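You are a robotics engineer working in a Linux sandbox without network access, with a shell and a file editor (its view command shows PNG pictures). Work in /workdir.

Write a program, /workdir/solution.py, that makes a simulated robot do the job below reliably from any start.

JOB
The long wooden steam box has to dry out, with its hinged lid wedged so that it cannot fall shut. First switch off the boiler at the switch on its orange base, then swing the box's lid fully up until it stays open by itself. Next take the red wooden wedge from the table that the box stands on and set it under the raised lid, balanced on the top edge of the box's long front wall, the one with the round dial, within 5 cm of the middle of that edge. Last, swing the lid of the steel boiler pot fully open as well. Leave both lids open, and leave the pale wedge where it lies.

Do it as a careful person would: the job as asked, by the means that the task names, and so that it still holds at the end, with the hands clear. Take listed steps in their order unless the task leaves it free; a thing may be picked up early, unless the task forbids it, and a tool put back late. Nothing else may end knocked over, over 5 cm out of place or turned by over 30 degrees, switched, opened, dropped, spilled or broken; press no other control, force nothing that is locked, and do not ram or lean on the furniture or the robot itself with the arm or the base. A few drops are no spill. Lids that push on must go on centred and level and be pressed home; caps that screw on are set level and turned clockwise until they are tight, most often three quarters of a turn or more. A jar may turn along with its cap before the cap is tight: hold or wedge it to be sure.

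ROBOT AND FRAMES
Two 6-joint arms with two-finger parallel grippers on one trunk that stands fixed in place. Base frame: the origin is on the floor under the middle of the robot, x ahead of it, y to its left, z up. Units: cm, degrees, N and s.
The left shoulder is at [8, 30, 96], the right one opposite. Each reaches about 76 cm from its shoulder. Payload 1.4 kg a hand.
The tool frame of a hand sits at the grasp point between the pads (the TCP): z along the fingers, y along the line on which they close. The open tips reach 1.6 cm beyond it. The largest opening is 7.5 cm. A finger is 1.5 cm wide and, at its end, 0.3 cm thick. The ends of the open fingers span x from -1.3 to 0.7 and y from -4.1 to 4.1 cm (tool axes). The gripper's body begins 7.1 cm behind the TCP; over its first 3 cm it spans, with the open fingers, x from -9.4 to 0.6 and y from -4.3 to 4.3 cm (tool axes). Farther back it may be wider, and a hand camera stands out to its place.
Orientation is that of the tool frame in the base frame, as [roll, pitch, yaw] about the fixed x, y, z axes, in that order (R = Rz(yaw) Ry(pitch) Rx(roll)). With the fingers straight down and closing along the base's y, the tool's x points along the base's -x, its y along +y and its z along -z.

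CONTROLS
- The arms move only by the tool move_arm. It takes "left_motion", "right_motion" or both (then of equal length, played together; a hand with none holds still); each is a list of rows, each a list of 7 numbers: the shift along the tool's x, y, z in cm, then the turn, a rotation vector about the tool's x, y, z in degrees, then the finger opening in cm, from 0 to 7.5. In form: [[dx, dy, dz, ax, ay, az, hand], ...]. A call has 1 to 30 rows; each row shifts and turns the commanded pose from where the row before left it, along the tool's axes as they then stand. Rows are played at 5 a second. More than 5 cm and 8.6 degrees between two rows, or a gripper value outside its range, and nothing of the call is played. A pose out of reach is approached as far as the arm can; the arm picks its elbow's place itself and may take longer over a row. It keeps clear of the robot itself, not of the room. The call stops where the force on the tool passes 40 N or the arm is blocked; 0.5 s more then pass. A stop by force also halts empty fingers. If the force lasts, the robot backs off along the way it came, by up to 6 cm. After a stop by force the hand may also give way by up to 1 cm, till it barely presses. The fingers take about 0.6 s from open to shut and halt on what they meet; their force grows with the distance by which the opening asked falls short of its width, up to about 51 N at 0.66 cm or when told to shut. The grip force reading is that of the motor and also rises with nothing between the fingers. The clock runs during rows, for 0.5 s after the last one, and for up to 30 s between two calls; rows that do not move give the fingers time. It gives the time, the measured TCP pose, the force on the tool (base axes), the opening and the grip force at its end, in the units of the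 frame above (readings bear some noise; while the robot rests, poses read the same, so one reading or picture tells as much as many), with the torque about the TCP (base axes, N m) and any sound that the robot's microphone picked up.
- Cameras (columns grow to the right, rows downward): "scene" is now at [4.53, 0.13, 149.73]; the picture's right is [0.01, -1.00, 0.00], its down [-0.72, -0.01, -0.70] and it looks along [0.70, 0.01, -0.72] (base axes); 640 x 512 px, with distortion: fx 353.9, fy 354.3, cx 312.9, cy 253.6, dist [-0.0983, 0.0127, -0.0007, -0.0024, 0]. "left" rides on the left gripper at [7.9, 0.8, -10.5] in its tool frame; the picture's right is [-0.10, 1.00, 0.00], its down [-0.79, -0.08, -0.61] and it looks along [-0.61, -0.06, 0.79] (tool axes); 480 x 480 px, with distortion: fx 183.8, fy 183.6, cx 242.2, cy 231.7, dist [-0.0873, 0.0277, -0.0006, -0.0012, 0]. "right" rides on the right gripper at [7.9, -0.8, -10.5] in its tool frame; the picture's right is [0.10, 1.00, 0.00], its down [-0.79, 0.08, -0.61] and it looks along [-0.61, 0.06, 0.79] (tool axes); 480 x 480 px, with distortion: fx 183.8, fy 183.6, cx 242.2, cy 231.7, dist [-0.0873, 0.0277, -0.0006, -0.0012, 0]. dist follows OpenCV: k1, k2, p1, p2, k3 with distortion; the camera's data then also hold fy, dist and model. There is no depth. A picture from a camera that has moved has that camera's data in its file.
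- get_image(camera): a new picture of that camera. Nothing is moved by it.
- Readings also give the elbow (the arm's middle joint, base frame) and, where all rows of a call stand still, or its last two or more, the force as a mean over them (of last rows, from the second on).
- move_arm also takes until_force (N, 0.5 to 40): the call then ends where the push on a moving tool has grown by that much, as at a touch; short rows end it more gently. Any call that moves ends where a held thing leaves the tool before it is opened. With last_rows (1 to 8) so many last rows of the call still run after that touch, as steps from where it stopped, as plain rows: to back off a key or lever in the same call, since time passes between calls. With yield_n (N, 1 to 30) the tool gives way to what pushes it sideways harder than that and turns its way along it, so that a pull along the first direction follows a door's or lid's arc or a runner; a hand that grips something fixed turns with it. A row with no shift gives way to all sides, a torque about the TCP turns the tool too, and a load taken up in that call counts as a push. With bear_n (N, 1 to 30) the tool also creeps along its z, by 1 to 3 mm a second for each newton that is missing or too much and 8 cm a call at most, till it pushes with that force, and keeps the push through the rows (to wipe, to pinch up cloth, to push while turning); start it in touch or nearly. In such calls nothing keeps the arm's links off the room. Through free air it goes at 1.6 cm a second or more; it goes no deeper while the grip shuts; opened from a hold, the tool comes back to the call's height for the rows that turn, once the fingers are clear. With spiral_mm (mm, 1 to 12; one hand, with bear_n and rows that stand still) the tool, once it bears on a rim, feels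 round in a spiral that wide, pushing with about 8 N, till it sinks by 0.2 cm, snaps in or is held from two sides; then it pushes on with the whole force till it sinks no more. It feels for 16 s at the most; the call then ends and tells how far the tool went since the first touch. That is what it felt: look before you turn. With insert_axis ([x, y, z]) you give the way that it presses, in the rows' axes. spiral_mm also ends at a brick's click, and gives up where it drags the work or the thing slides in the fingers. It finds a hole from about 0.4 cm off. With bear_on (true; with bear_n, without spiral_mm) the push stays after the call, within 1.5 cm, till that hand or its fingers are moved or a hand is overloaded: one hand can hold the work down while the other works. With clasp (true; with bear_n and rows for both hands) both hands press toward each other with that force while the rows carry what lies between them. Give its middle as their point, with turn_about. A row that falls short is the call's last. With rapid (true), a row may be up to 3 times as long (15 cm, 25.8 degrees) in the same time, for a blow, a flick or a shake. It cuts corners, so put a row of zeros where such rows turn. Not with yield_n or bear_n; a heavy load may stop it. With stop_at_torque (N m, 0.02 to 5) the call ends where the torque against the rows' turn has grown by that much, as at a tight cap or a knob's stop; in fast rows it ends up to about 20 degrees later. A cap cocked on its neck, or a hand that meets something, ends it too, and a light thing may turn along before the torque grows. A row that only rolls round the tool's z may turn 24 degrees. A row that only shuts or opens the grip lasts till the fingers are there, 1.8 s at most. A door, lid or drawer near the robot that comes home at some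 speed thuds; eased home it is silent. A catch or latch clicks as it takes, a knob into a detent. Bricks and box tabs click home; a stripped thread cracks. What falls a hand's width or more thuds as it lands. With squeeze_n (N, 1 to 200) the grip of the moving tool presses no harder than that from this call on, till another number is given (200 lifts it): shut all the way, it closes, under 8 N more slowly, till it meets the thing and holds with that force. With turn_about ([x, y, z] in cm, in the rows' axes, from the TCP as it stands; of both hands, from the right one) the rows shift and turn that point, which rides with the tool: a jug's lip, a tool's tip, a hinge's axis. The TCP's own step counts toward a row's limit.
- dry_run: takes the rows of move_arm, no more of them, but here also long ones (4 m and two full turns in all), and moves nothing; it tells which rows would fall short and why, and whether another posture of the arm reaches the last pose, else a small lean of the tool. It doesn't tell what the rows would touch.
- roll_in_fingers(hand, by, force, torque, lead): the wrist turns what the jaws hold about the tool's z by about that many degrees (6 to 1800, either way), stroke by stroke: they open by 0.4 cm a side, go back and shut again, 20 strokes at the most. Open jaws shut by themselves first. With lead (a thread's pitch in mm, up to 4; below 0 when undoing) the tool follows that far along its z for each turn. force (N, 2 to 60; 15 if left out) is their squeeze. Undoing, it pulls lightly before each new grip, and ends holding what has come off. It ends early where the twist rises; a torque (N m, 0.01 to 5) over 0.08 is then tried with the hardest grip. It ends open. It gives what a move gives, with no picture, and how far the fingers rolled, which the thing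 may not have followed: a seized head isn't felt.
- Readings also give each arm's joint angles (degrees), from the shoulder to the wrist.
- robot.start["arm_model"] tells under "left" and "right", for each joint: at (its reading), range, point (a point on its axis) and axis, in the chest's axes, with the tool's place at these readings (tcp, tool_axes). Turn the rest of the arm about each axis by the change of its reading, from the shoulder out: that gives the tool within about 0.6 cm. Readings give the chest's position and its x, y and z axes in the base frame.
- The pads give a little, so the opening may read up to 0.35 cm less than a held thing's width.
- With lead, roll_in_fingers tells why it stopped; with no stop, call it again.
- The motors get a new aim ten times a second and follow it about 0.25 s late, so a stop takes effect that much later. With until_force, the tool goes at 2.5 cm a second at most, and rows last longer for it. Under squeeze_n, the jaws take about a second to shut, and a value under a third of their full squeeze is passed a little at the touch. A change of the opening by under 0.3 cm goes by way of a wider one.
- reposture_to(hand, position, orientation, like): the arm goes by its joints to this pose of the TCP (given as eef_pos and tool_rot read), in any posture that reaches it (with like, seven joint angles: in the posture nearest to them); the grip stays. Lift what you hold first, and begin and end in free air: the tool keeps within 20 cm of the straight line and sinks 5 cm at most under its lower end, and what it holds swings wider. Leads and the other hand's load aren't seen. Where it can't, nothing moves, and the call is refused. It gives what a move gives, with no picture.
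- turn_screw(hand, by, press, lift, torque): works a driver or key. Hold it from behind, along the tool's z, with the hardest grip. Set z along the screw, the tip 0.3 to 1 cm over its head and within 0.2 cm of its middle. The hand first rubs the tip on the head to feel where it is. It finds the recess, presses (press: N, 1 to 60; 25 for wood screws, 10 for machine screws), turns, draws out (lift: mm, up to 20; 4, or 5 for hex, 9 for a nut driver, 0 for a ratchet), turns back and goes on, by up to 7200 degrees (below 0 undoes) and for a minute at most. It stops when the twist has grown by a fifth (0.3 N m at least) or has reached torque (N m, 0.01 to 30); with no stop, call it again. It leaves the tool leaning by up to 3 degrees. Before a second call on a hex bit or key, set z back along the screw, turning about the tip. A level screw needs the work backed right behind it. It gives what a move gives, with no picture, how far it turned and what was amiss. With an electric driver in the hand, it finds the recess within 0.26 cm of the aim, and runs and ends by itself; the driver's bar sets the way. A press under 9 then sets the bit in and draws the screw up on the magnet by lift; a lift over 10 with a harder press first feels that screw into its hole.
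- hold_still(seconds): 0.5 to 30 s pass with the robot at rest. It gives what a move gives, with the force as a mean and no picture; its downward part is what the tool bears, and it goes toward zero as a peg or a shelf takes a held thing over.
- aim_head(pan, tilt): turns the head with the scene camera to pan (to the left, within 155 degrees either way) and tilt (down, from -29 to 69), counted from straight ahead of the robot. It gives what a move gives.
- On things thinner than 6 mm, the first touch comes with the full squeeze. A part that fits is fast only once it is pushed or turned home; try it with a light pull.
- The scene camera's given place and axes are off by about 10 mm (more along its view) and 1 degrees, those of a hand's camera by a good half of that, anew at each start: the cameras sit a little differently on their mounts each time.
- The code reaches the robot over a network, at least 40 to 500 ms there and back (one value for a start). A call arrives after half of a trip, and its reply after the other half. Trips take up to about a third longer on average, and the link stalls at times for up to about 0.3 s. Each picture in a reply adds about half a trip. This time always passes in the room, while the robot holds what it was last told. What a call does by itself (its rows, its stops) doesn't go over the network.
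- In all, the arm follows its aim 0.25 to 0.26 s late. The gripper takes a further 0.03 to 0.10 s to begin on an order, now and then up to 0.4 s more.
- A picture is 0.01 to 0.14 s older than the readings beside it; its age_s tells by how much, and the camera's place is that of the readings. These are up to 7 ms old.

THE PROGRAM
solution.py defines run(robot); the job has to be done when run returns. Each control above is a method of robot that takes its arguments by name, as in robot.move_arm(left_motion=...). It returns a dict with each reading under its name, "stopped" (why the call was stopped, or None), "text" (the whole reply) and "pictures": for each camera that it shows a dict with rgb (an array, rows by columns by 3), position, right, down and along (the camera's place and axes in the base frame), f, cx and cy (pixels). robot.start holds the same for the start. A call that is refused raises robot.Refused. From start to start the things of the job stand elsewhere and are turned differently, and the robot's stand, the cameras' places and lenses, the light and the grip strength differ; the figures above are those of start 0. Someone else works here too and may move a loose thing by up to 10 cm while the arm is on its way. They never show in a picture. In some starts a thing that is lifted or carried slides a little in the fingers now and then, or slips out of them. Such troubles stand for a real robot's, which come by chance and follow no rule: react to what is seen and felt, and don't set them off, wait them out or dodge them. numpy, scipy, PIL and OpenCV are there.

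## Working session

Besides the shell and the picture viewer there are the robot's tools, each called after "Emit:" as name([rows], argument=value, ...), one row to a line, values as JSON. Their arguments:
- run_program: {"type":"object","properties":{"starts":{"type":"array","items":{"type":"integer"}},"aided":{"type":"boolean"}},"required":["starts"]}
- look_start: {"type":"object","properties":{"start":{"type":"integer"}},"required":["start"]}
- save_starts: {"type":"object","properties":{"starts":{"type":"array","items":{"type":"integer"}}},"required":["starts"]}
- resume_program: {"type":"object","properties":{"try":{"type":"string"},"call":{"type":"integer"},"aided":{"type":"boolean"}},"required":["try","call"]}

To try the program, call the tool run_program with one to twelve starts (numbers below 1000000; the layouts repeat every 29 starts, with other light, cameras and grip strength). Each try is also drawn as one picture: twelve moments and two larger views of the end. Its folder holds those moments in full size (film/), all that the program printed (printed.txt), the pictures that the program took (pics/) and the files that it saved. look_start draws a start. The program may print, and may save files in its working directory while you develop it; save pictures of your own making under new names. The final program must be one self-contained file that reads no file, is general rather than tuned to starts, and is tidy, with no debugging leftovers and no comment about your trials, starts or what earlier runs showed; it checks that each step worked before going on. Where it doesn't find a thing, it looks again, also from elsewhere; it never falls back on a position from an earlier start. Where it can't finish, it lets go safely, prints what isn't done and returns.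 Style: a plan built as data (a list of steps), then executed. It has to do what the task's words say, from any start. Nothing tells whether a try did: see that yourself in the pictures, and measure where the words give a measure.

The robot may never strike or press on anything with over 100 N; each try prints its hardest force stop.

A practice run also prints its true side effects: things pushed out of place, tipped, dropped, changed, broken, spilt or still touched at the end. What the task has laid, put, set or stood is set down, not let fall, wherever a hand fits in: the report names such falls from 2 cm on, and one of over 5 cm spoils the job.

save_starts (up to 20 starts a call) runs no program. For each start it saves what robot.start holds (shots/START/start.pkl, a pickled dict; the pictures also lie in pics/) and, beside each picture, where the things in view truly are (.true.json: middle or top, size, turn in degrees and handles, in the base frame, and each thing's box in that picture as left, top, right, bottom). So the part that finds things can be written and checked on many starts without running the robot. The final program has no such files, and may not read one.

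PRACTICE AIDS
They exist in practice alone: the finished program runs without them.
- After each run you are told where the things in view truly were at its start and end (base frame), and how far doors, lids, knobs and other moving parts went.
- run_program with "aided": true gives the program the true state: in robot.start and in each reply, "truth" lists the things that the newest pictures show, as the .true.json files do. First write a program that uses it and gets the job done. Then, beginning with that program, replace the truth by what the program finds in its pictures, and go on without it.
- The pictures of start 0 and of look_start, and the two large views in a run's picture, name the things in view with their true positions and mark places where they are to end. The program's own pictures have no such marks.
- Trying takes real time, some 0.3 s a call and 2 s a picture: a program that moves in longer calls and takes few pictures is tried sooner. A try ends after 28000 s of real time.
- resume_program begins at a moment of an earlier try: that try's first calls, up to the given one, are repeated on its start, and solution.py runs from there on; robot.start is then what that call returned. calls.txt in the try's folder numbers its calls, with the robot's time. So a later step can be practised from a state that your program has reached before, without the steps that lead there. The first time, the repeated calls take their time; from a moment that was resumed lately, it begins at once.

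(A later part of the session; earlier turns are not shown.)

Emit:
run_program(starts=[55,2,3,4,5,7], aided=true)

```text
start 55: the program ran to its end; ended at 170 s after 120 calls; force stops 0; side effects: none; picture: runs/015_start55/film.png
truly, at the start (base frame, cm): steam boiler switch middle [47.9, -38.0, 77.9], turned to 50.0 degrees (shut 0.0, open 50.0); steam box lid middle [62.9, 3.0, 86.0], turned to -0.0 degrees (shut 0.0, open 105.0); padauk wedge middle [48.5, 20.0, 73.5], turned 0.0 degrees; boiler lid middle [62.7, -38.0, 94.7], turned to -0.0 degrees (shut 0.0, open 110.0); pine wedge middle [48.8, -21.0, 73.5], turned 0.0 degrees
truly, at the end (base frame, cm): steam boiler switch middle [48.0, -38.0, 76.3], turned to 0.1 degrees (shut 0.0, open 50.0); steam box lid middle [77.7, 3.0, 99.1], turned to 105.0 degrees (shut 0.0, open 105.0); padauk wedge middle [51.8, 1.9, 86.1], turned 1.0 degrees; boiler lid middle [74.6, -38.0, 102.7], turned to 110.0 degrees (shut 0.0, open 110.0); pine wedge middle [48.8, -21.0, 73.5], turned 0.0 degrees
truly, parts that move: steam boiler switch turns from 0 (shut) to 50 (open) degrees: 50 at the start, 0.1 to 50 on the way, 0.1 at the end; steam box lid turns from 0 (shut) to 105 (open) degrees: -0 at the start, -0 to 105 on the way, 105 at the end; boiler lid turns from 0 (shut) to 110 (open) degrees: -0 at the start, -0 to 110 on the way, 110 at the end

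start 2: the program ran to its end; ended at 183 s after 120 calls; force stops 0; side effects: none; picture: runs/015_start2/film.png
truly, at the start (base frame, cm): steam boiler switch middle [47.9, -28.0, 77.9], turned to 50.0 degrees (shut 0.0, open 50.0); steam box lid middle [62.9, 13.0, 86.0], turned to -0.0 degrees (shut 0.0, open 105.0); padauk wedge middle [46.2, 34.3, 73.5], turned 0.0 degrees; boiler lid middle [62.7, -28.0, 94.7], turned to -0.0 degrees (shut 0.0, open 110.0); pine wedge middle [46.5, -6.7, 73.5], turned 0.0 degrees
truly, at the end (base frame, cm): steam boiler switch middle [48.0, -28.0, 76.3], turned to 0.1 degrees (shut 0.0, open 50.0); steam box lid middle [77.7, 13.0, 99.1], turned to 105.0 degrees (shut 0.0, open 105.0); padauk wedge middle [51.9, 12.0, 86.1], turned 0.0 degrees; boiler lid middle [74.6, -28.0, 102.7], turned to 110.0 degrees (shut 0.0, open 110.0); pine wedge middle [46.5, -6.7, 73.5], turned 0.0 degrees
truly, parts that move: steam boiler switch turns from 0 (shut) to 50 (open) degrees: 50 at the start, 0.1 to 50 on the way, 0.1 at the end; steam box lid turns from 0 (shut) to 105 (open) degrees: -0 at the start, -0 to 105 on the way, 105 at the end; boiler lid turns from 0 (shut) to 110 (open) degrees: -0 at the start, -0 to 110 on the way, 110 at the end

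start 3: the program ran to its end; ended at 207 s after 122 calls; force stops 0; side effects: none; picture: runs/015_start3/film.png
truly, at the start (base frame, cm): steam boiler switch middle [42.9, -28.0, 77.9], turned to 50.0 degrees (shut 0.0, open 50.0); steam box lid middle [57.9, 13.0, 86.0], turned to -0.0 degrees (shut 0.0, open 105.0); padauk wedge middle [41.2, 25.0, 73.5], turned 0.0 degrees; boiler lid middle [57.7, -28.0, 94.7], turned to -0.0 degrees (shut 0.0, open 110.0); pine wedge middle [41.5, -16.0, 73.5], turned 0.0 degrees
truly, at the end (base frame, cm): steam boiler switch middle [43.0, -28.0, 76.3], turned to 0.1 degrees (shut 0.0, open 50.0); steam box lid middle [72.7, 13.0, 99.1], turned to 105.0 degrees (shut 0.0, open 105.0); padauk wedge middle [46.9, 12.0, 86.1], turned 0.0 degrees; boiler lid middle [69.6, -28.0, 102.7], turned to 110.0 degrees (shut 0.0, open 110.0); pine wedge middle [41.5, -16.0, 73.5], turned 0.0 degrees
truly, parts that move: steam boiler switch turns from 0 (shut) to 50 (open) degrees: 50 at the start, 0.1 to 50 on the way, 0.1 at the end; steam box lid turns from 0 (shut) to 105 (open) degrees: -0 at the start, -0 to 105 on the way, 105 at the end; boiler lid turns from 0 (shut) to 110 (open) degrees: -0 at the start, -0 to 110 on the way, 110 at the end

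start 4: the program ran to its end; ended at 199 s after 114 calls; force stops 0; side effects: none; picture: runs/015_start4/film.png
truly, at the start (base frame, cm): steam boiler switch middle [47.9, -28.0, 77.9], turned to 50.0 degrees (shut 0.0, open 50.0); steam box lid middle [62.9, 13.0, 86.0], turned to -0.0 degrees (shut 0.0, open 105.0); padauk wedge middle [46.2, 21.5, 73.5], turned 0.0 degrees; boiler lid middle [62.7, -28.0, 94.7], turned to -0.0 degrees (shut 0.0, open 110.0); pine wedge middle [46.5, -19.5, 73.5], turned 0.0 degrees
truly, at the end (base frame, cm): steam boiler switch middle [48.0, -28.0, 76.3], turned to 0.1 degrees (shut 0.0, open 50.0); steam box lid middle [77.7, 13.0, 99.1], turned to 105.0 degrees (shut 0.0, open 105.0); padauk wedge middle [51.8, 11.8, 86.1], turned 0.0 degrees; boiler lid middle [74.6, -28.0, 102.7], turned to 110.0 degrees (shut 0.0, open 110.0); pine wedge middle [46.5, -19.5, 73.5], turned 0.0 degrees
truly, parts that move: steam boiler switch turns from 0 (shut) to 50 (open) degrees: 50 at the start, 0.1 to 50 on the way, 0.1 at the end; steam box lid turns from 0 (shut) to 105 (open) degrees: -0 at the start, -0 to 105 on the way, 105 at the end; boiler lid turns from 0 (shut) to 110 (open) degrees: -0 at the start, -0 to 110 on the way, 110 at the end

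start 5: the program ran to its end; ended at 162 s after 115 calls; force stops 0; side effects: none; picture: runs/015_start5/film.png
truly, at the start (base frame, cm): steam boiler switch middle [47.9, -28.0, 77.9], turned to 50.0 degrees (shut 0.0, open 50.0); steam box lid middle [62.9, 13.0, 86.0], turned to -0.0 degrees (shut 0.0, open 105.0); padauk wedge middle [46.2, 24.4, 73.5], turned 0.0 degrees; boiler lid middle [62.7, -28.0, 94.7], turned to -0.0 degrees (shut 0.0, open 110.0); pine wedge middle [46.5, -16.6, 73.5], turned 0.0 degrees
truly, at the end (base frame, cm): steam boiler switch middle [48.0, -28.0, 76.3], turned to 0.1 degrees (shut 0.0, open 50.0); steam box lid middle [77.7, 13.0, 99.1], turned to 105.0 degrees (shut 0.0, open 105.0); padauk wedge middle [51.9, 11.8, 86.1], turned 0.0 degrees; boiler lid middle [74.6, -28.0, 102.7], turned to 110.0 degrees (shut 0.0, open 110.0); pine wedge middle [46.5, -16.6, 73.5], turned 0.0 degrees
truly, parts that move: steam boiler switch turns from 0 (shut) to 50 (open) degrees: 50 at the start, 0.1 to 50 on the way, 0.1 at the end; steam box lid turns from 0 (shut) to 105 (open) degrees: -0 at the start, -0 to 105 on the way, 105 at the end; boiler lid turns from 0 (shut) to 110 (open) degrees: -0 at the start, -0 to 110 on the way, 110 at the end

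start 7: the program crashed; ended at 102 s after 64 calls; force stops 0; side effects: none; picture: runs/015_start7/film.png
truly, at the start (base frame, cm): steam boiler switch middle [47.9, -28.0, 77.9], turned to 50.0 degrees (shut 0.0, open 50.0); steam box lid middle [62.9, 13.0, 86.0], turned to -0.0 degrees (shut 0.0, open 105.0); padauk wedge middle [46.2, 27.0, 73.5], turned 0.0 degrees; boiler lid middle [62.7, -28.0, 94.7], turned to -0.0 degrees (shut 0.0, open 110.0); pine wedge middle [46.5, -14.0, 73.5], turned 0.0 degrees
truly, at the end (base frame, cm): steam boiler switch middle [48.0, -28.0, 76.3], turned to 0.1 degrees (shut 0.0, open 50.0); steam box lid middle [77.7, 13.0, 99.1], turned to 105.0 degrees (shut 0.0, open 105.0); padauk wedge middle [46.1, 27.0, 73.5], turned 1.0 degrees; boiler lid middle [62.7, -28.0, 94.7], turned to -0.0 degrees (shut 0.0, open 110.0); pine wedge middle [46.5, -14.0, 73.5], turned 0.0 degrees
truly, parts that move: steam boiler switch turns from 0 (shut) to 50 (open) degrees: 50 at the start, 0.1 to 50 on the way, 0.1 at the end; steam box lid turns from 0 (shut) to 105 (open) degrees: -0 at the start, -0 to 105 on the way, 105 at the end; boiler lid turns from 0 (shut) to 110 (open) degrees: -0 at the start, -0 to -0 on the way, -0 at the end
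Trying to set the red wedge on the box's front wall: stopped in row 2 (left hand): the held thing left the tool; the commanded pose is now the measured one.
check failed set the red wedge on the box's front wall
Traceback (most recent call last):
  File "solution.py", line 1327, in run
    try: _run(robot)
         ~~~~^^^^^^^
  File "solution.py", line 1316, in run
    done = list(itertools.takewhile(functools.partial(perform, cell), PLAN))
  File "solution.py", line 1306, in perform
    if attempt(step.name, step.act, cell, *step.arguments) is False:
       ~~~~~~~^^^^^^^^^^^^^^^^^^^^^^^^^^^^^^^^^^^^^^^^^^^^
  File "solution.py", line 1296, in attempt
    return action(*arguments)
  File "solution.py", line 1232, in set_wedge
    take_wedge(cell)
    ~~~~~~~~~~^^^^^^
  File "solution.py", line 1193, in take_wedge
    hand.move(above, opening=grasp.opening, pace=1.2)
    ~~~~~~~~~^^^^^^^^^^^^^^^^^^^^^^^^^^^^^^^^^^^^^^^^
  File "solution.py", line 678, in move
    self.play(np.clip(route, self.arm.low, self.arm.high), **options)
    ~~~~~~~~~^^^^^^^^^^^^^^^^^^^^^^^^^^^^^^^^^^^^^^^^^^^^^^^^^^^^^^^^
  File "solution.py", line 665, in play
    rows.append(([*step[:3, 3].tolist(), *rotvec(step[:3, :3]).tolist(), self.opening], q))
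                                          ~~~~~~^^^^^^^^^^^^^^
  File "solution.py", line 24, in rotvec
    return np.degrees(Rotation.from_matrix(R).as_rotvec())
                      ~~~~~~~~~~~~~~~~~~~~^^^
  File "scipy/spatial/transform/_rotation.pyx", line 1143, in scipy.spatial.transform._rotation.Rotation.from_matrix
ValueError: Non-positive determinant (left-handed or null coordinate frame) in rotation matrix 0: [[ 0. -0. -0.]
 [-0.  0.  0.]
 [-0.  0.  0.]].
```

```bash
cd /workdir/dev; wc -l *.py; cat build.sh; cat hand.py
```

```text
   36 ba.py
  117 base.py
  203 cell.py
   29 debug.py
   37 ex1.py
   43 ex2.py
   72 ex3.py
   32 ex4.py
   20 ex5.py
  122 geo.py
  240 hand.py
    0 head.py
   27 lib.py
  105 model.py
   38 model0.py
   29 mont.py
   14 show.py
  413 steps.py
    4 sub.py
    5 tail.py
  211 vis.py
 1797 total
#!/bin/bash
# build.sh -> dev build with logs; build.sh final -> clean build
cd /workdir/dev
if [ "$1" = final ]; then cat head.py geo.py vis.py model.py hand.py cell.py steps.py | grep -v '#D$' > ../solution.py
else cat head.py geo.py debug.py vis.py model.py hand.py cell.py steps.py tail.py $1 > ../solution.py; fi
wc -l ../solution.py


# ------------------------------------------------------------------- hands


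class Failed(Exception):
    """A step could not be done, or was seen not to have worked."""


class Stopped(Failed):
    """The robot cut a move short."""


def difference(a, b):
    """Shift and turn that lead from pose b to pose a."""
    return np.r_[a[:3, 3] - b[:3, 3], rotvec(a[:3, :3] @ b[:3, :3].T)]


def nudged(T, change):
    return pose(rot(change[3:]) @ T[:3, :3], T[:3, 3] + change[:3])


class Arm:
    """The kinematics of one arm, in the base frame."""

    JOINTS = [0, 1, 3, 4, 5, 6]
    GIVE = np.degrees(0.01 / np.array([80, 80, 80, 10, 10, 10]))  # degrees for each N cm
    FRICTION = np.array([0.2, 0.7, 0.45, 0.33, 0.36, 0.3])        # degrees by which a joint trails its aim

    def __init__(self, start, side):
        model = {key: np.array(value, float) for key, value in start["arm_model"][side].items()}
        chest = pose(np.array(start["chest axes"], float).T, start["chest position"])
        self.home = model["at"][self.JOINTS]
        self.low, self.high = model["range"][self.JOINTS].T + [[3], [-3]]
        self.points = apply(chest, model["point"][self.JOINTS])
        self.axes = unit(model["axis"][self.JOINTS] @ chest[:3, :3].T)
        self.tool = chest @ pose(Rotation.from_matrix(model["tool_axes"].T).as_matrix(), model["tcp"])

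    def chain(self, q):
        """The tool's pose, and the point and axis of each joint."""
        T, points, axes = np.eye(4), [], []
        for point, axis, turn in zip(self.points, self.axes, q - self.home):
            points.append(apply(T, point))
            axes.append(T[:3, :3] @ axis)
            T = T @ about(point, rot(axis, turn))
        return T @ self.tool, np.array(points), np.array(axes)

    def jacobian(self, q):
        T, points, axes = self.chain(q)
        return T, np.c_[np.radians(np.cross(axes, T[:3, 3] - points)), axes].T

    def strain(self, q, force):
        """How far the soft joints must be aimed past where they stand to push with a force."""
        return self.GIVE * (np.degrees(self.jacobian(q)[1][:3]).T @ force)

    def solve(self, goal, near):
        """Joint angles that reach the goal, if possible near the given ones; else None."""
        weights = np.array([1, 1, 1, 0.35, 0.35, 0.35])
        for q in (near, self.home):
            for _ in range(25):
                T, J = self.jacobian(q)
                miss, J = difference(goal, T) * weights, J * weights[:, None]
                if np.linalg.norm(miss) < 0.03:
                    return q
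                step = np.linalg.solve(J.T @ J + 2e-4 * np.eye(6), J.T @ miss)
                q = np.clip(q + step * min(1, 20 / np.abs(step).max()), self.low, self.high)
        return None


class Hand:
    """One gripper. It is led by poses in the box's frame, and learns from its camera where it truly is."""

    def __init__(self, cell, side):
        self.cell, self.side = cell, side
        self.outward = 1 if side == "left" else -1
        self.arm = Arm(cell.robot.start, side)
        self.aim, self.aim_is_sure, self.sag, self.opening = self.joints, True, np.zeros(6), WIDEST
        self.given_mount = inv(self.arm.chain(self.joints)[0]) @ View(cell.robot.start["pictures"][side]).pose
        self.mount, self.mount_score = self.given_mount, 0.3
        self.sightings, self.fit = [], []

    def reading(self, name):
        return self.cell.readings[f"{self.side}_{name}"]

    @property
    def joints(self):
        return np.array(self.reading("joint angles"), float)[Arm.JOINTS]

    @property
    def width(self):
        return max(float(self.reading("gripper_width")), 0.0)

    @property
    def push(self):
        return -self.cell.box[:3, :3].T @ self.reading("ft_force")

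    # -- where the hand truly is

    def _posture(self, q):
        """Joint angles, with how offsets of the joints, the camera's mount and the box move the tool there."""
        T, J = self.arm.jacobian(q)
        yaw = np.r_[np.radians(np.cross(Z, T[:3, 3] - self.cell.box[:3, 3])), Z]
        return q, np.c_[J * [1, 1, 1, 2, 2, 2], np.r_[np.zeros((3, 3)), 0.6 * T[:3, :3]],
                        np.eye(6)[:, :3] * [1.2, 1.2, 0.3], yaw]

    @staticmethod
    def _covariance(a, b):
        near = math.exp(-0.5 * np.sum(((a[0] - b[0]) / 30) ** 2))
        return a[1] @ b[1].T + near * np.diag(np.repeat([0.2, 0.4], 3) ** 2)

    def error(self, q):
        """The true pose less the read one, by regression on the sightings so far."""
        here = self._posture(q)
        return sum((self._covariance(here, there) @ weight for there, weight in self.fit), np.zeros(6))

    def learn(self, camera):
        """Take in that the camera was seen to be at this pose."""
        self.sightings = [s for s in self.sightings if np.abs(s[0] - self.joints).max() > 3]
        self.sightings.append((self.joints, camera))
        postures = [self._posture(q) for q, _ in self.sightings]
        errors = [difference(self.cell.box @ seen @ inv(self.mount), self.arm.chain(q)[0])
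                  for q, seen in self.sightings]
        gram = np.block([[self._covariance(a, b) for b in postures] for a in postures])
        noise = np.diag(np.tile(np.repeat([0.07, 0.3], 3) ** 2, len(postures)))
        self.fit = list(zip(postures, np.linalg.solve(gram + noise, np.concatenate(errors)).reshape(-1, 6)))

    def pose_at(self, q):
        return inv(self.cell.box) @ nudged(self.arm.chain(q)[0], self.error(q))

    @property
    def pose(self):
        return self.pose_at(self.joints)

    def picture(self):
        """A new picture. Where it shows the fingers wide open, they tell how the camera sits on the hand."""
        view = View(self.cell.robot.get_image(camera=self.side)["pictures"][self.side])
        if self.width > WIDEST - 0.15 and self.mount_score < 0.75:
            solids = fingers(WIDEST, 0, GREY, FINGER[:3]) + [block((-10, 0.8), (-8, 8), (-7, -3.8))]
            mount, score = find_camera(view, solids, self.given_mount, 0.6, 0.7)
            note('calib', self.side, round(score, 2), difference(mount, self.given_mount))  #D
            if score > self.mount_score:
                self.mount, self.mount_score = mount, score
        view.blockers = moved(PALM + fingers(self.width, 0.35), inv(self.mount))
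        return view

    def solids(self):
        """The arm as it stands, roughly, in the base frame."""
        T, points, _ = self.arm.chain(self.joints)
        links = [rod(a, b, LINK_RADIUS + 1, sides=8) for a, b in zip(points, points[1:])]
        return links + moved(PALM + fingers(self.width, 1) + [HAND_CAMERA], T)

    def clearance(self, q, obstacles):
        """How near the hand and the forearm come to any obstacle."""
        joints = apply(inv(self.cell.box), self.arm.chain(q)[1])
        forearm = np.linspace(joints[2:-1], joints[3:], 6).reshape(-1, 3)
        return min(gap(apply(self.pose_at(q), hand_points(self.opening)), obstacles),
                   gap(forearm, obstacles) - LINK_RADIUS)

    # -- motion

    def route(self, poses):
        """Joint angles that truly reach each of the poses in turn, or None."""
        q, route = self.aim, []
        for goal in poses:
            for _ in range(2):
                q = self.arm.solve(nudged(self.cell.box @ goal, -self.error(q)), q)
                if q is None:
                    return None
            route.append(q)
        return route

    def reach(self, poses):
        route = self.route(poses)
        if route is None:
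            raise Failed(f"the {self.side} hand cannot reach")
        return route

    def within_reach(self, goal, pivot=None):
        """The goal, leant toward the box by as little as the arm's reach demands."""
        for lean in (0, 2, 4, 6, 9, 12, 16, 20, 26, 34):
            leant = about(goal[:3, 3] if pivot is None else pivot, rot(Y, -lean)) @ goal
            if self.route([leant, pose(p=(0.4, 0, 0.4)) @ leant]):
                return leant
        return goal

    def play(self, route, opening=None, pace=3.0):
        """Run through joint angles, at `pace` cm a row at the most, with one opening for all or for each."""
        openings = np.broadcast_to(self.opening if opening is None else opening, len(route))
        rows, q, T = [], self.aim, self.arm.chain(self.aim)[0]
        for goal, opening in zip(route, openings):
            self.opening = float(opening)
            coarse = [self.arm.chain(p)[0] for p in np.linspace(q, goal, 9)]
            strides = np.array([difference(b, a) for a, b in zip(coarse, coarse[1:])]).reshape(-1, 2, 3)
            count = math.ceil(8 * (np.linalg.norm(strides, axis=2) / [pace, 2.5 * pace]).max() + 1e-6)
            for q in np.linspace(q, goal, count + 1)[1:]:
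                step = inv(T) @ self.arm.chain(q)[0]
                T = T @ step
                rows.append(([*step[:3, 3].tolist(), *rotvec(step[:3, :3]).tolist(), self.opening], q))
        for first in range(0, len(rows), 30):
            part = rows[first:first + 30]
            reply = self.cell.call("move_arm", **{self.side + "_motion": [row for row, _ in part]})
            self.aim = part[-1][1]
            if reply["stopped"]:
                self.aim, self.aim_is_sure = self.joints, False
                raise Stopped(reply["stopped"])

    def move(self, *poses, force=(0, 0, 0), **options):
        """Go through the poses, aiming so far past them that the soft joints push with the force."""
        forces = np.broadcast_to(force, (len(poses), 3)) @ self.cell.box[:3, :3].T
        route = [q + self.arm.strain(q, force) for q, force in zip(self.reach(poses), forces)]
        self.play(np.clip(route, self.arm.low, self.arm.high), **options)

    def regain_aim(self):
        """A stop leaves the arm's aim unsure. In free air, set it anew to where the hand stands."""
        if not self.aim_is_sure:
            self.aim = self.joints
            with contextlib.suppress(Failed):
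                self.cell.call("reposture_to", hand=self.side, position=self.reading("eef_pos"),
                               orientation=self.reading("tool_rot"), like=self.reading("joint angles"))
                self.aim_is_sure = True

    def grip(self, opening):
        self.play([self.aim] * 2, opening)

    def slide(self, goal, pace=0.7):
        """A short, exact move: it allows for the joints' friction and for as much sag as they now show."""
        lag, (q,) = np.clip(self.aim - self.joints, -2, 2), self.reach([goal])
        self.sag = np.clip(self.sag, lag - Arm.FRICTION, lag + Arm.FRICTION)
        self.play([q + self.sag + np.clip(2 * (q - self.joints), -Arm.FRICTION, Arm.FRICTION)], pace=pace)

    def settle(self, goal, within=0.15):
        """Take up what friction has left between the hand and a goal in free air."""
        for _ in range(5):
            quiet('settle', difference(self.pose, goal), 'dq', self.aim - self.joints, 'q', self.joints)  #D
            if np.linalg.norm(difference(goal, self.pose)[:3]) < within:
                break
            self.slide(goal)
        note('settled', difference(self.pose, goal), 'dq', self.aim - self.joints)  #D
        if np.linalg.norm(difference(goal, self.pose)[:3]) > 0.8:
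            raise Failed(f"the {self.side} hand does not get to where it is aimed")
```

```bash
cd /workdir/dev; cat steps.py
```

```text
# ---------------------------------------------------------------- the bench


def survey(cell):
    """Find the bench, if need be with the hands drawn back and the head turned."""
    for turn in (None, 0, 35, -70, 105, -140):
        if turn == 0:
            for hand in cell.hands:
                hand.play([hand.arm.solve(pose(attitude(20), (27, 42 * hand.outward, 98)), hand.aim)])
        if turn is not None:
            cell.call("aim_head", pan=float(np.clip(cell.readings["head pan, tilt"][0] + turn, -120, 120)), tilt=50)
        if find_bench(cell, cell.scene()):
            break
    else:
        raise Failed("the steam box and its boiler are nowhere in view")
    hand = cell.hand = cell.nearest_hands(np.zeros(3))[0]
    camera = cell.look()[1]
    cell.box = pose(p=-hand.error(hand.joints)[:3]) @ cell.box
    hand.learn(camera)


def bench_is_known(cell):
    return bool(cell.hand.sightings)


# --------------------------------------------------------------- the switch


def switch_ways(cell, hand):
    for heading, lean in itertools.product((0, -20, 20), (45, 30)):
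        poses = [cell.boiler @ pose(attitude(lean, 0, heading), SWITCH_PIVOT + (x, 0, z)) @ pose(p=(-0.6, 0, -TIP))
                 for x, z in ((-7, 7), (-2.6, 3.4), (-2.6, -0.9))]
        yield poses, poses


def switch_off(cell):
    """Press the lever down with the tips of the shut fingers, little by little, till it clicks."""
    clear, above, pressed = cell.choose(apply(cell.boiler, SWITCH_PIVOT), switch_ways)
    hand = cell.hand
    cell.travel(clear)
    cell.look()
    try:
        hand.move(above, above, opening=0.6, pace=1.5)
        cell.look()
        hand.settle(above, 0.2)
        with contextlib.suppress(Stopped):
            for height, force in ((1.6, 1), (1.2, 1), (0.8, 1), (0.4, 1), (0, 1), (0, 2), (0, 4), (0, 7)):
                hand.move(raised(pressed, height), force=-force * Z, pace=0.4)
                note('press', height, force, difference(hand.pose, pressed), TRUTH.get('steam boiler switch', {}).get('now'), cell.readings[hand.side + '_ft_force'])  #D
                if "click" in str(cell.readings.get("heard")):
                    break
    finally:
        hand.move(above, clear, pace=1.5)
        hand.grip(WIDEST)


def switch_is_off(cell):
    backdrop = moved(BOILER, np.eye(4), traced=False)
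    for view, camera in cell.sights():
        score, angle = max((Outline(view, [lever(angle)] + backdrop, inv(cell.boiler) @ camera, 2).score(), angle)
                           for angle in (SWITCH_ON, SWITCH_OFF))
        note('switch', angle, round(score, 2))  #D
        if score > 0.4:
            cell.switch = angle
            return angle == SWITCH_OFF
    raise Failed("no camera shows how the switch stands")


# ----------------------------------------------------------------- the lids

Station = namedtuple("Station", "angle pose opening way load pause")
HOOK_DEPTH = 1.9
EASY_STRAIN = 7.8  # degrees; a joint that comes to rest much farther from its aim counts as blocked
EASY_LOAD = 6.0    # N; under more, the hand pauses only at the beginning of each phase


def lid_stations(frame, lid, roll, headings, last_lean, drift):
    """Where the hand has to be, and how it pushes, at angle after angle of a lid.

    At first the upper finger lifts the bar from below. At the handover the jaws narrow, so that the
    lower finger takes the lid's edge; that finger's tip then pushes the underside up to the stop,
    drifting along it by `drift` cm on the way.
    """
    angles, leans = np.transpose(lid.leans + [(80, last_lean)])
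    handover, past_bar = angles[-2], np.interp(110, angles + leans, angles)
    _, side, finger = (rot(Y, -handover) @ attitude(leans[-2], 0, headings[0])).T
    edge = np.array([lid.front, 0, lid.underside])
    edge[1] = (lid.bar - edge) @ side / side[1]
    under = HOOK_DEPTH + (lid.bar - edge) @ finger

    def station(number, angle, opening=WIDEST, hooked=False):
        lean = np.interp(angle, angles, leans)
        heading = np.interp(angle, (past_bar, lid.travel), headings)
        down, _, ahead = attitude(lean, 0, heading).T
        if hooked:
            touch, along, above = lid.bar, TIP - HOOK_DEPTH, opening / 2 + 0.55 + lid.radius
        elif lean + angle < 90:
            touch, along, above = edge, TIP - under, -opening / 2
        else:
            touch, along, above = edge + under * unit(finger * (1, 1, 0)), TIP, -opening / 2
        touch = apply(lid.swing(angle), touch + np.interp(angle, (70, lid.travel), (0, drift)) * Y)
        tangent = np.cross(Y, touch - lid.hinge)
        way = unit(unit(tangent) - 0.5 * hooked * down)
        place = pose(attitude(lean, roll, heading), touch - along * ahead + above * down) @ pose(p=0.4 * X)
        load = lid.torque(angle) / (way @ tangent)
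        return Station(angle, frame @ place, opening, frame[:3, :3] @ way, load, number < 2 or load < EASY_LOAD)

    return ([station(k, angle, hooked=True) for k, angle in enumerate(np.linspace(0, handover, 6))]
            + [station(k, angle, lid.jaws[k]) for k, angle in enumerate(np.linspace(handover, past_bar, 5))]
            + [station(k, angle) for k, angle in enumerate(np.linspace(past_bar, lid.travel, 10))])


def lid_ways(lid, cell, hand):
    """Ways to open a lid: square to the hinge if possible, else askew, to gain reach or to spare the wrist."""
    shoulder = apply(inv(cell.box @ cell.frame(lid)), hand.arm.points[1])
    bearing = np.clip(math.degrees(math.atan2(-shoulder[1], lid.hinge[0] - shoulder[0])), -25, 25)

    def stations_from(hold, last_lean=88, drift=0):
        roll, heading, offset = hold
        return lid_stations(cell.frame(lid) @ pose(p=offset * Y), lid, roll, (heading, bearing), last_lean, drift)

    def strain(hold):
        station = stations_from(hold)[4]
        route, force = hand.route([station.pose]), cell.box[:3, :3] @ station.way * station.load
        return np.abs(hand.arm.strain(route[0], force)).max(initial=EASY_STRAIN) if route else np.inf

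    holds = itertools.product((90 * hand.outward, -90 * hand.outward),
                              (0, 8 * hand.outward, 15 * hand.outward, bearing / 2, bearing),
                              {-lid.leeway, lid.leeway})
    endings = (88, 0), (96, 0), (104, 0), (104, math.copysign(3.5 * lid.leeway, shoulder[1]))
    for margin, hold, ending in itertools.product((1.5, 0.4), sorted(holds, key=strain), endings):
        stations = stations_from(hold, *ending)
        clear, before, hooked = (raised(stations[0].pose, -0.5) @ pose(p=-back * Z) for back in (8, 3.5, 0))
        entry = [hand.within_reach(clear), before, hooked]
        farther = pose(p=margin * cell.frame(lid)[:3, :3] @ unit(lid.bar - shoulder))
        quiet('way', np.array([*hold, margin, *ending, strain(hold)]).round(1))  #D
        yield (entry, stations), entry + [farther @ station.pose for station in stations]


def follow(hand, stations, passed):
    """Lead a lid through stations, stroke by stroke, with no more force than it needs to keep up."""
    extra, stroke = 0.0, []
    for station in stations:
        stroke.append(station)
        if not station.pause:
            continue
        for _ in range(6):
            try:
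                hand.move(*(s.pose for s in stroke), force=[max(s.load + extra, 0) * s.way for s in stroke],
                          opening=[s.opening for s in stroke], pace=0.9)
            except Stopped as stop:
                if "force" in str(stop):
                    raise
                stroke = list(itertools.dropwhile(lambda s: abs(s.opening - hand.width) > 2, stroke)) or [station]
                continue
            lag = difference(station.pose, hand.pose)[:3] @ station.way
            note('lid %.0f' % station.angle, true_now(BOX_LID), true_now(POT_LID), 'F %.1f lag %.1f' % (station.load + extra, lag), difference(hand.pose, station.pose).round(1), hand.width, hand.push.round(), 'lead %.1f' % np.abs(hand.aim - hand.joints).max())  #D
            extra = max(extra + 0.7 * float(np.clip(lag, -2, 3)), -station.load)
            passed += stroke
            stroke = [station]
            if lag < 1.2:
                break
        else:
            raise Failed("the lid does not give")
        stroke = []


def push_home(hand, last):
    """Ease a lid against its stop. Returns by how much the finger has stayed short of it."""
    with contextlib.suppress(Stopped):
        for past, force in ((-0.3, 0), (0, 0.5), (0.2, 1.5), (0.4, 3)):
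            before = hand.pose
            hand.move(pose(p=past * last.way) @ last.pose, force=(last.load + force) * last.way, pace=0.7)
            note('home', past, true_now(BOX_LID), true_now(POT_LID), difference(hand.pose, last.pose), hand.push.round())  #D
            if past >= 0 and (hand.push @ last.way > 15 or difference(hand.pose, before)[:3] @ last.way < 0.15):
                break
    return difference(last.pose, hand.pose)[:3] @ last.way


def open_lid(cell, lid):
    (clear, before, hooked), stations = cell.choose(apply(cell.frame(lid), lid.bar), functools.partial(lid_ways, lid))
    hand, last = cell.hand, stations[-1]
    if cell.angles[lid] > 45:
        stations = [station for station in stations if station.angle > cell.angles[lid] - 12]
        cell.travel(pose(p=-4 * stations[0].way) @ stations[0].pose)
    else:
        cell.travel(clear)
        cell.look()
        hand.move(before, pace=1.5)
        cell.look()
        hand.settle(before, 0.2)
        hand.move(hooked, pace=0.8)
        cell.look()
        hand.settle(hooked, 0.2)
    passed = []
    try:
        follow(hand, stations[:-1], passed)
    except Failed:
        for station in reversed(passed):
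            hand.move(station.pose, force=0.5 * station.load * station.way, opening=station.opening, pace=0.9)
        if stations[0].angle == 0:
            hand.move(hooked, clear, pace=1)
        raise
    short = push_home(hand, last)
    hand.move(pose(p=-8 * last.way) @ last.pose, pace=1.5)
    cell.angles[lid] = lid.travel
    cell.travel(clear)
    if short > 1:
        raise Failed("the lid ended short of its stop")


def lid_is_open(cell, lid):
    """Look for the lid's outline at the angles where it can stand by itself; at any other it falls shut."""
    seen = [(0.55, 0.0)]
    for view, camera in cell.sights():
        fits = [(Outline(view, moved(lid.solids, cell.frame(lid) @ lid.swing(angle)), camera, 2, 0).sharpness(), angle)
                for angle in np.arange(lid.travel, 60, -2.5)]
        note('angle', [int(100 * f) for f, _ in fits])  #D
        if fits[0][0] > max(0.5, max(fits)[0] - 0.06):
            cell.angles[lid] = lid.travel
            return True
        seen += fits
    cell.angles[lid] = max(seen)[1]
    return False


# ---------------------------------------------------------------- the wedge

WALL_MIDDLE = np.array([WALL_THICKNESS / 2, 0, WALL_HEIGHT])
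Grasp = namedtuple("Grasp", "hold opening")


def find_wedge(cell):
    """Look for the red wedge from where the hand is, then from the head, then from along the bench."""
    cell.wedge = seen_wedge(cell)
    for place in ((-6, 16, 22), (-6, -10, 22), (3, 0, 24)):
        if cell.wedge is None:
            outlook = pose(attitude(20, 90 * cell.hand.outward), place)
            if cell.hand.route([outlook]):
                cell.travel(outlook)
                cell.wedge = seen_wedge(cell)
    if cell.wedge is None:
        raise Failed("the red wedge is nowhere on the bench")


def wedge_ways(cell, hand):
    """Grasps across the wedge: the roomiest first, and among those the most upright."""
    shape, lying = cell.wedge
    obstacles = [solid for solid in cell.solids() if solid.corners[:, 2].max() > lying[2, 3] + 1]
    width = np.ptp(shape.corners[:, 0])
    grasps = []
    for roll, tilt, lean, spare in itertools.product((90, -90), (0, 12, -12), range(-28, 29, 4), (2.0, 1.2)):
        hold = pose(rot(X, tilt) @ attitude(lean, roll))
        tips = apply(hold, [(x, y * (width + spare) / 2, TIP) for x in (-0.6, 0.6) for y in (-1, 1)])
        hold[:3, 3] = -tips[:, 0].mean(), 0.6 + abs(lean) / 16 - tips[:, 1].mean(), 0.3 - tips[:, 2].min()
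        room = gap(apply(lying @ hold, hand_points(width + spare)), obstacles)
        merit = min(room, 0.8) + 0.3 * spare - 0.035 * abs(lean) - 0.04 * abs(tilt) + 0.05 * (roll > 0)
        if room > -0.2:
            grasps.append((merit, Grasp(hold, width + spare)))
    for _, grasp in sorted(grasps, key=lambda entry: -entry[0]):
        yield grasp, [raised(lying @ grasp.hold, 4), lying @ grasp.hold, hand.within_reach(on_wall(lying) @ grasp.hold)]


def on_wall(lying):
    """The wedge's pose on the middle of the wall, with the thick end to the side where it now is."""
    return pose(rot(Z, 0 if lying[1, 1] > 0 else 180), WALL_MIDDLE)


def take_wedge(cell):
    """Come down on the wedge in stages, each with a new look, and start over if it has moved."""
    for _ in range(4):
        find_wedge(cell)
        grasp = cell.choose(cell.wedge.pose[:3, 3], wedge_ways)
        hand = cell.hand
        hand.grip(grasp.opening)
        cell.travel(hand.within_reach(cell.wedge.pose @ grasp.hold @ pose(p=-9 * Z)))
        if not wedge_stayed(cell, cell.look(), 2.0):
            continue
        grasp = cell.choose(cell.wedge.pose[:3, 3], wedge_ways)
        above = raised(cell.wedge.pose @ grasp.hold, cell.wedge.shape.corners[:, 2].max() + 0.4)
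        hand.move(above, opening=grasp.opening, pace=1.2)
        if wedge_stayed(cell, cell.glance(), 0.9):
            break
        hand.move(above @ pose(p=-5 * Z))
    else:
        raise Failed("the wedge does not stay where it was seen")
    goal = cell.wedge.pose @ grasp.hold
    note('grasp', goal[:3, 3], goal[:3, 2], grasp.opening)  #D
    hand.settle(raised(goal, above[2, 3] - goal[2, 3]))
    hand.slide(goal)
    hand.settle(goal)
    if not wedge_stayed(cell, cell.glance(), 1.2):
        raise Failed("the wedge is no longer between the fingers")
    hand.grip(np.ptp(cell.wedge.shape.corners[:, 0]))
    hand.grip(0)
    note('gripped', hand.width, true_wedge())  #D
    if hand.width < 0.7:
        raise Failed("the fingers shut on nothing")


def wedge_stayed(cell, sight, within):
    before, cell.wedge = cell.wedge, spot_wedge(cell, *sight)
    return cell.wedge is not None and np.linalg.norm(difference(cell.wedge.pose, before.pose)[:3]) < within


def wedge_in_hand(cell, held):
    """See how the wedge now sits in the fingers, given how it sat; both as poses in the tool's frame."""
    hand, shape = cell.hand, cell.wedge.shape
    if hand.width < 0.7:
        raise Failed("the wedge slipped out of the fingers")
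    view, camera = cell.look(Wedge(shape, held))
    tool = camera @ inv(hand.mount)
    motion, score = register(view, [shape.moved(held)], hand.mount, TIP / 2 * Z, (0.7, 0.3, 0.4), (5, 8, 2),
                             moved(cell.solids(), inv(tool)))
    note('in hand', keep('held', view, [shape.moved(motion @ held)] + moved(cell.solids(), inv(tool), False), hand.mount), round(score, 2), difference(motion @ held, held), 'at', (tool @ motion @ held)[:3, 3], rotvec((tool @ motion @ held)[:3, :3]), 'true', true_wedge(), hand.width)  #D
    return motion @ held if score > 0.35 else held


def set_wedge(cell):
    take_wedge(cell)
    hand, target = cell.hand, on_wall(cell.wedge.pose)
    taken = hand.pose
    held = inv(taken) @ cell.wedge.pose
    askew = np.degrees(np.cross(held[:3, 0], Y)) * np.sign(held[1, 0])
    held = pose(rot(askew / 2) @ held[:3, :3], held[:3, 3] * (1, 0, 1))  # the pads centre it and half right it
    try:
        lifted = taken @ pose(p=-3 * Z)
        across, over = (placing(hand, held, pose(p=(0, y, 2.5)) @ target)
                        for y in (np.clip(cell.wedge.pose[1, 3], -21, 21), 0))
        hand.move(lifted, hand.within_reach(raised(lifted, over[2, 3] - lifted[2, 3])), across, over, pace=1.5)
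        for height in (0.9, 0.5):
            held = wedge_in_hand(cell, held)
            goal = placing(hand, held, raised(target, height))
            hand.slide(goal)
            hand.settle(goal)
        for depth in (0.4, 0.8, 1.0):
            hand.slide(raised(goal, -depth), pace=0.3)
            note('down', difference(hand.pose @ held, target), true_wedge(), hand.aim - hand.joints)  #D
    except Failed:
        if hand.width > 0.7:
            hand.move(raised(taken, hand.pose[2, 3] - taken[2, 3]), taken, pace=1)
        raise
    hand.grip(hand.width + 0.7)
    hand.grip(hand.width + 2)
    note('released', true_wedge())  #D
    hand.slide(hand.within_reach(raised(hand.pose, 4.5)))
    cell.wedge = Wedge(cell.wedge.shape, target)


def placing(hand, held, target):
    """The hand's pose that brings the held wedge to the target, as level as the arm can."""
    return hand.within_reach(target @ inv(held), target[:3, 3])


def wedge_is_set(cell):
    cell.wedge = seen_wedge(cell)
    return cell.wedge is not None and np.all(np.abs(cell.wedge.pose[:3, 3] - WALL_MIDDLE) < (0.7, 3, 0.5))


# ----------------------------------------------------------------- the plan

Step = namedtuple("Step", "name act check arguments", defaults=[()])
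PLAN = [
    Step("find the steam box and the boiler", survey, bench_is_known),
    Step("switch off the boiler", switch_off, switch_is_off),
    Step("swing the box's lid fully up", open_lid, lid_is_open, (BOX_LID,)),
    Step("set the red wedge on the box's front wall", set_wedge, wedge_is_set),
    Step("swing the pot's lid fully open", open_lid, lid_is_open, (POT_LID,)),
]
ATTEMPTS = 4


def let_go(cell):
    """Open the working hand and back it out along its fingers."""
    hand = cell.hand
    if hand.opening < 4:
        hand.grip(4.2)
    hand.move(hand.within_reach(hand.pose @ pose(p=-5 * Z)), pace=1.5)


def attempt(purpose, action, *arguments):
    """What an action returns, or False, with the reason printed, where it fails."""
    try:
        return action(*arguments)
    except Failed as failure:
        print(f"Trying to {purpose}: {failure}.")
        note('FAILED', purpose, failure)  #D
        return False


def perform(cell, step):
    for _ in range(ATTEMPTS):
        note('==', step.name)  #D
        if attempt(step.name, step.act, cell, *step.arguments) is False:
            attempt("let go", let_go, cell)
        if attempt(step.name, step.check, cell, *step.arguments):
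            return True
        print('check failed', step.name)  #D
    return False


def run(robot):
    cell = Cell(robot)
    done = list(itertools.takewhile(functools.partial(perform, cell), PLAN))
    attempt("draw back", cell.rest)
    note('== review')  #D
    for step in PLAN:
        if step not in done:
            print(f"Not done: {step.name}.")
        elif not attempt("take a last look", step.check, cell, *step.arguments):
            print(f"Done, but not seen to hold at the end: {step.name}.")
```

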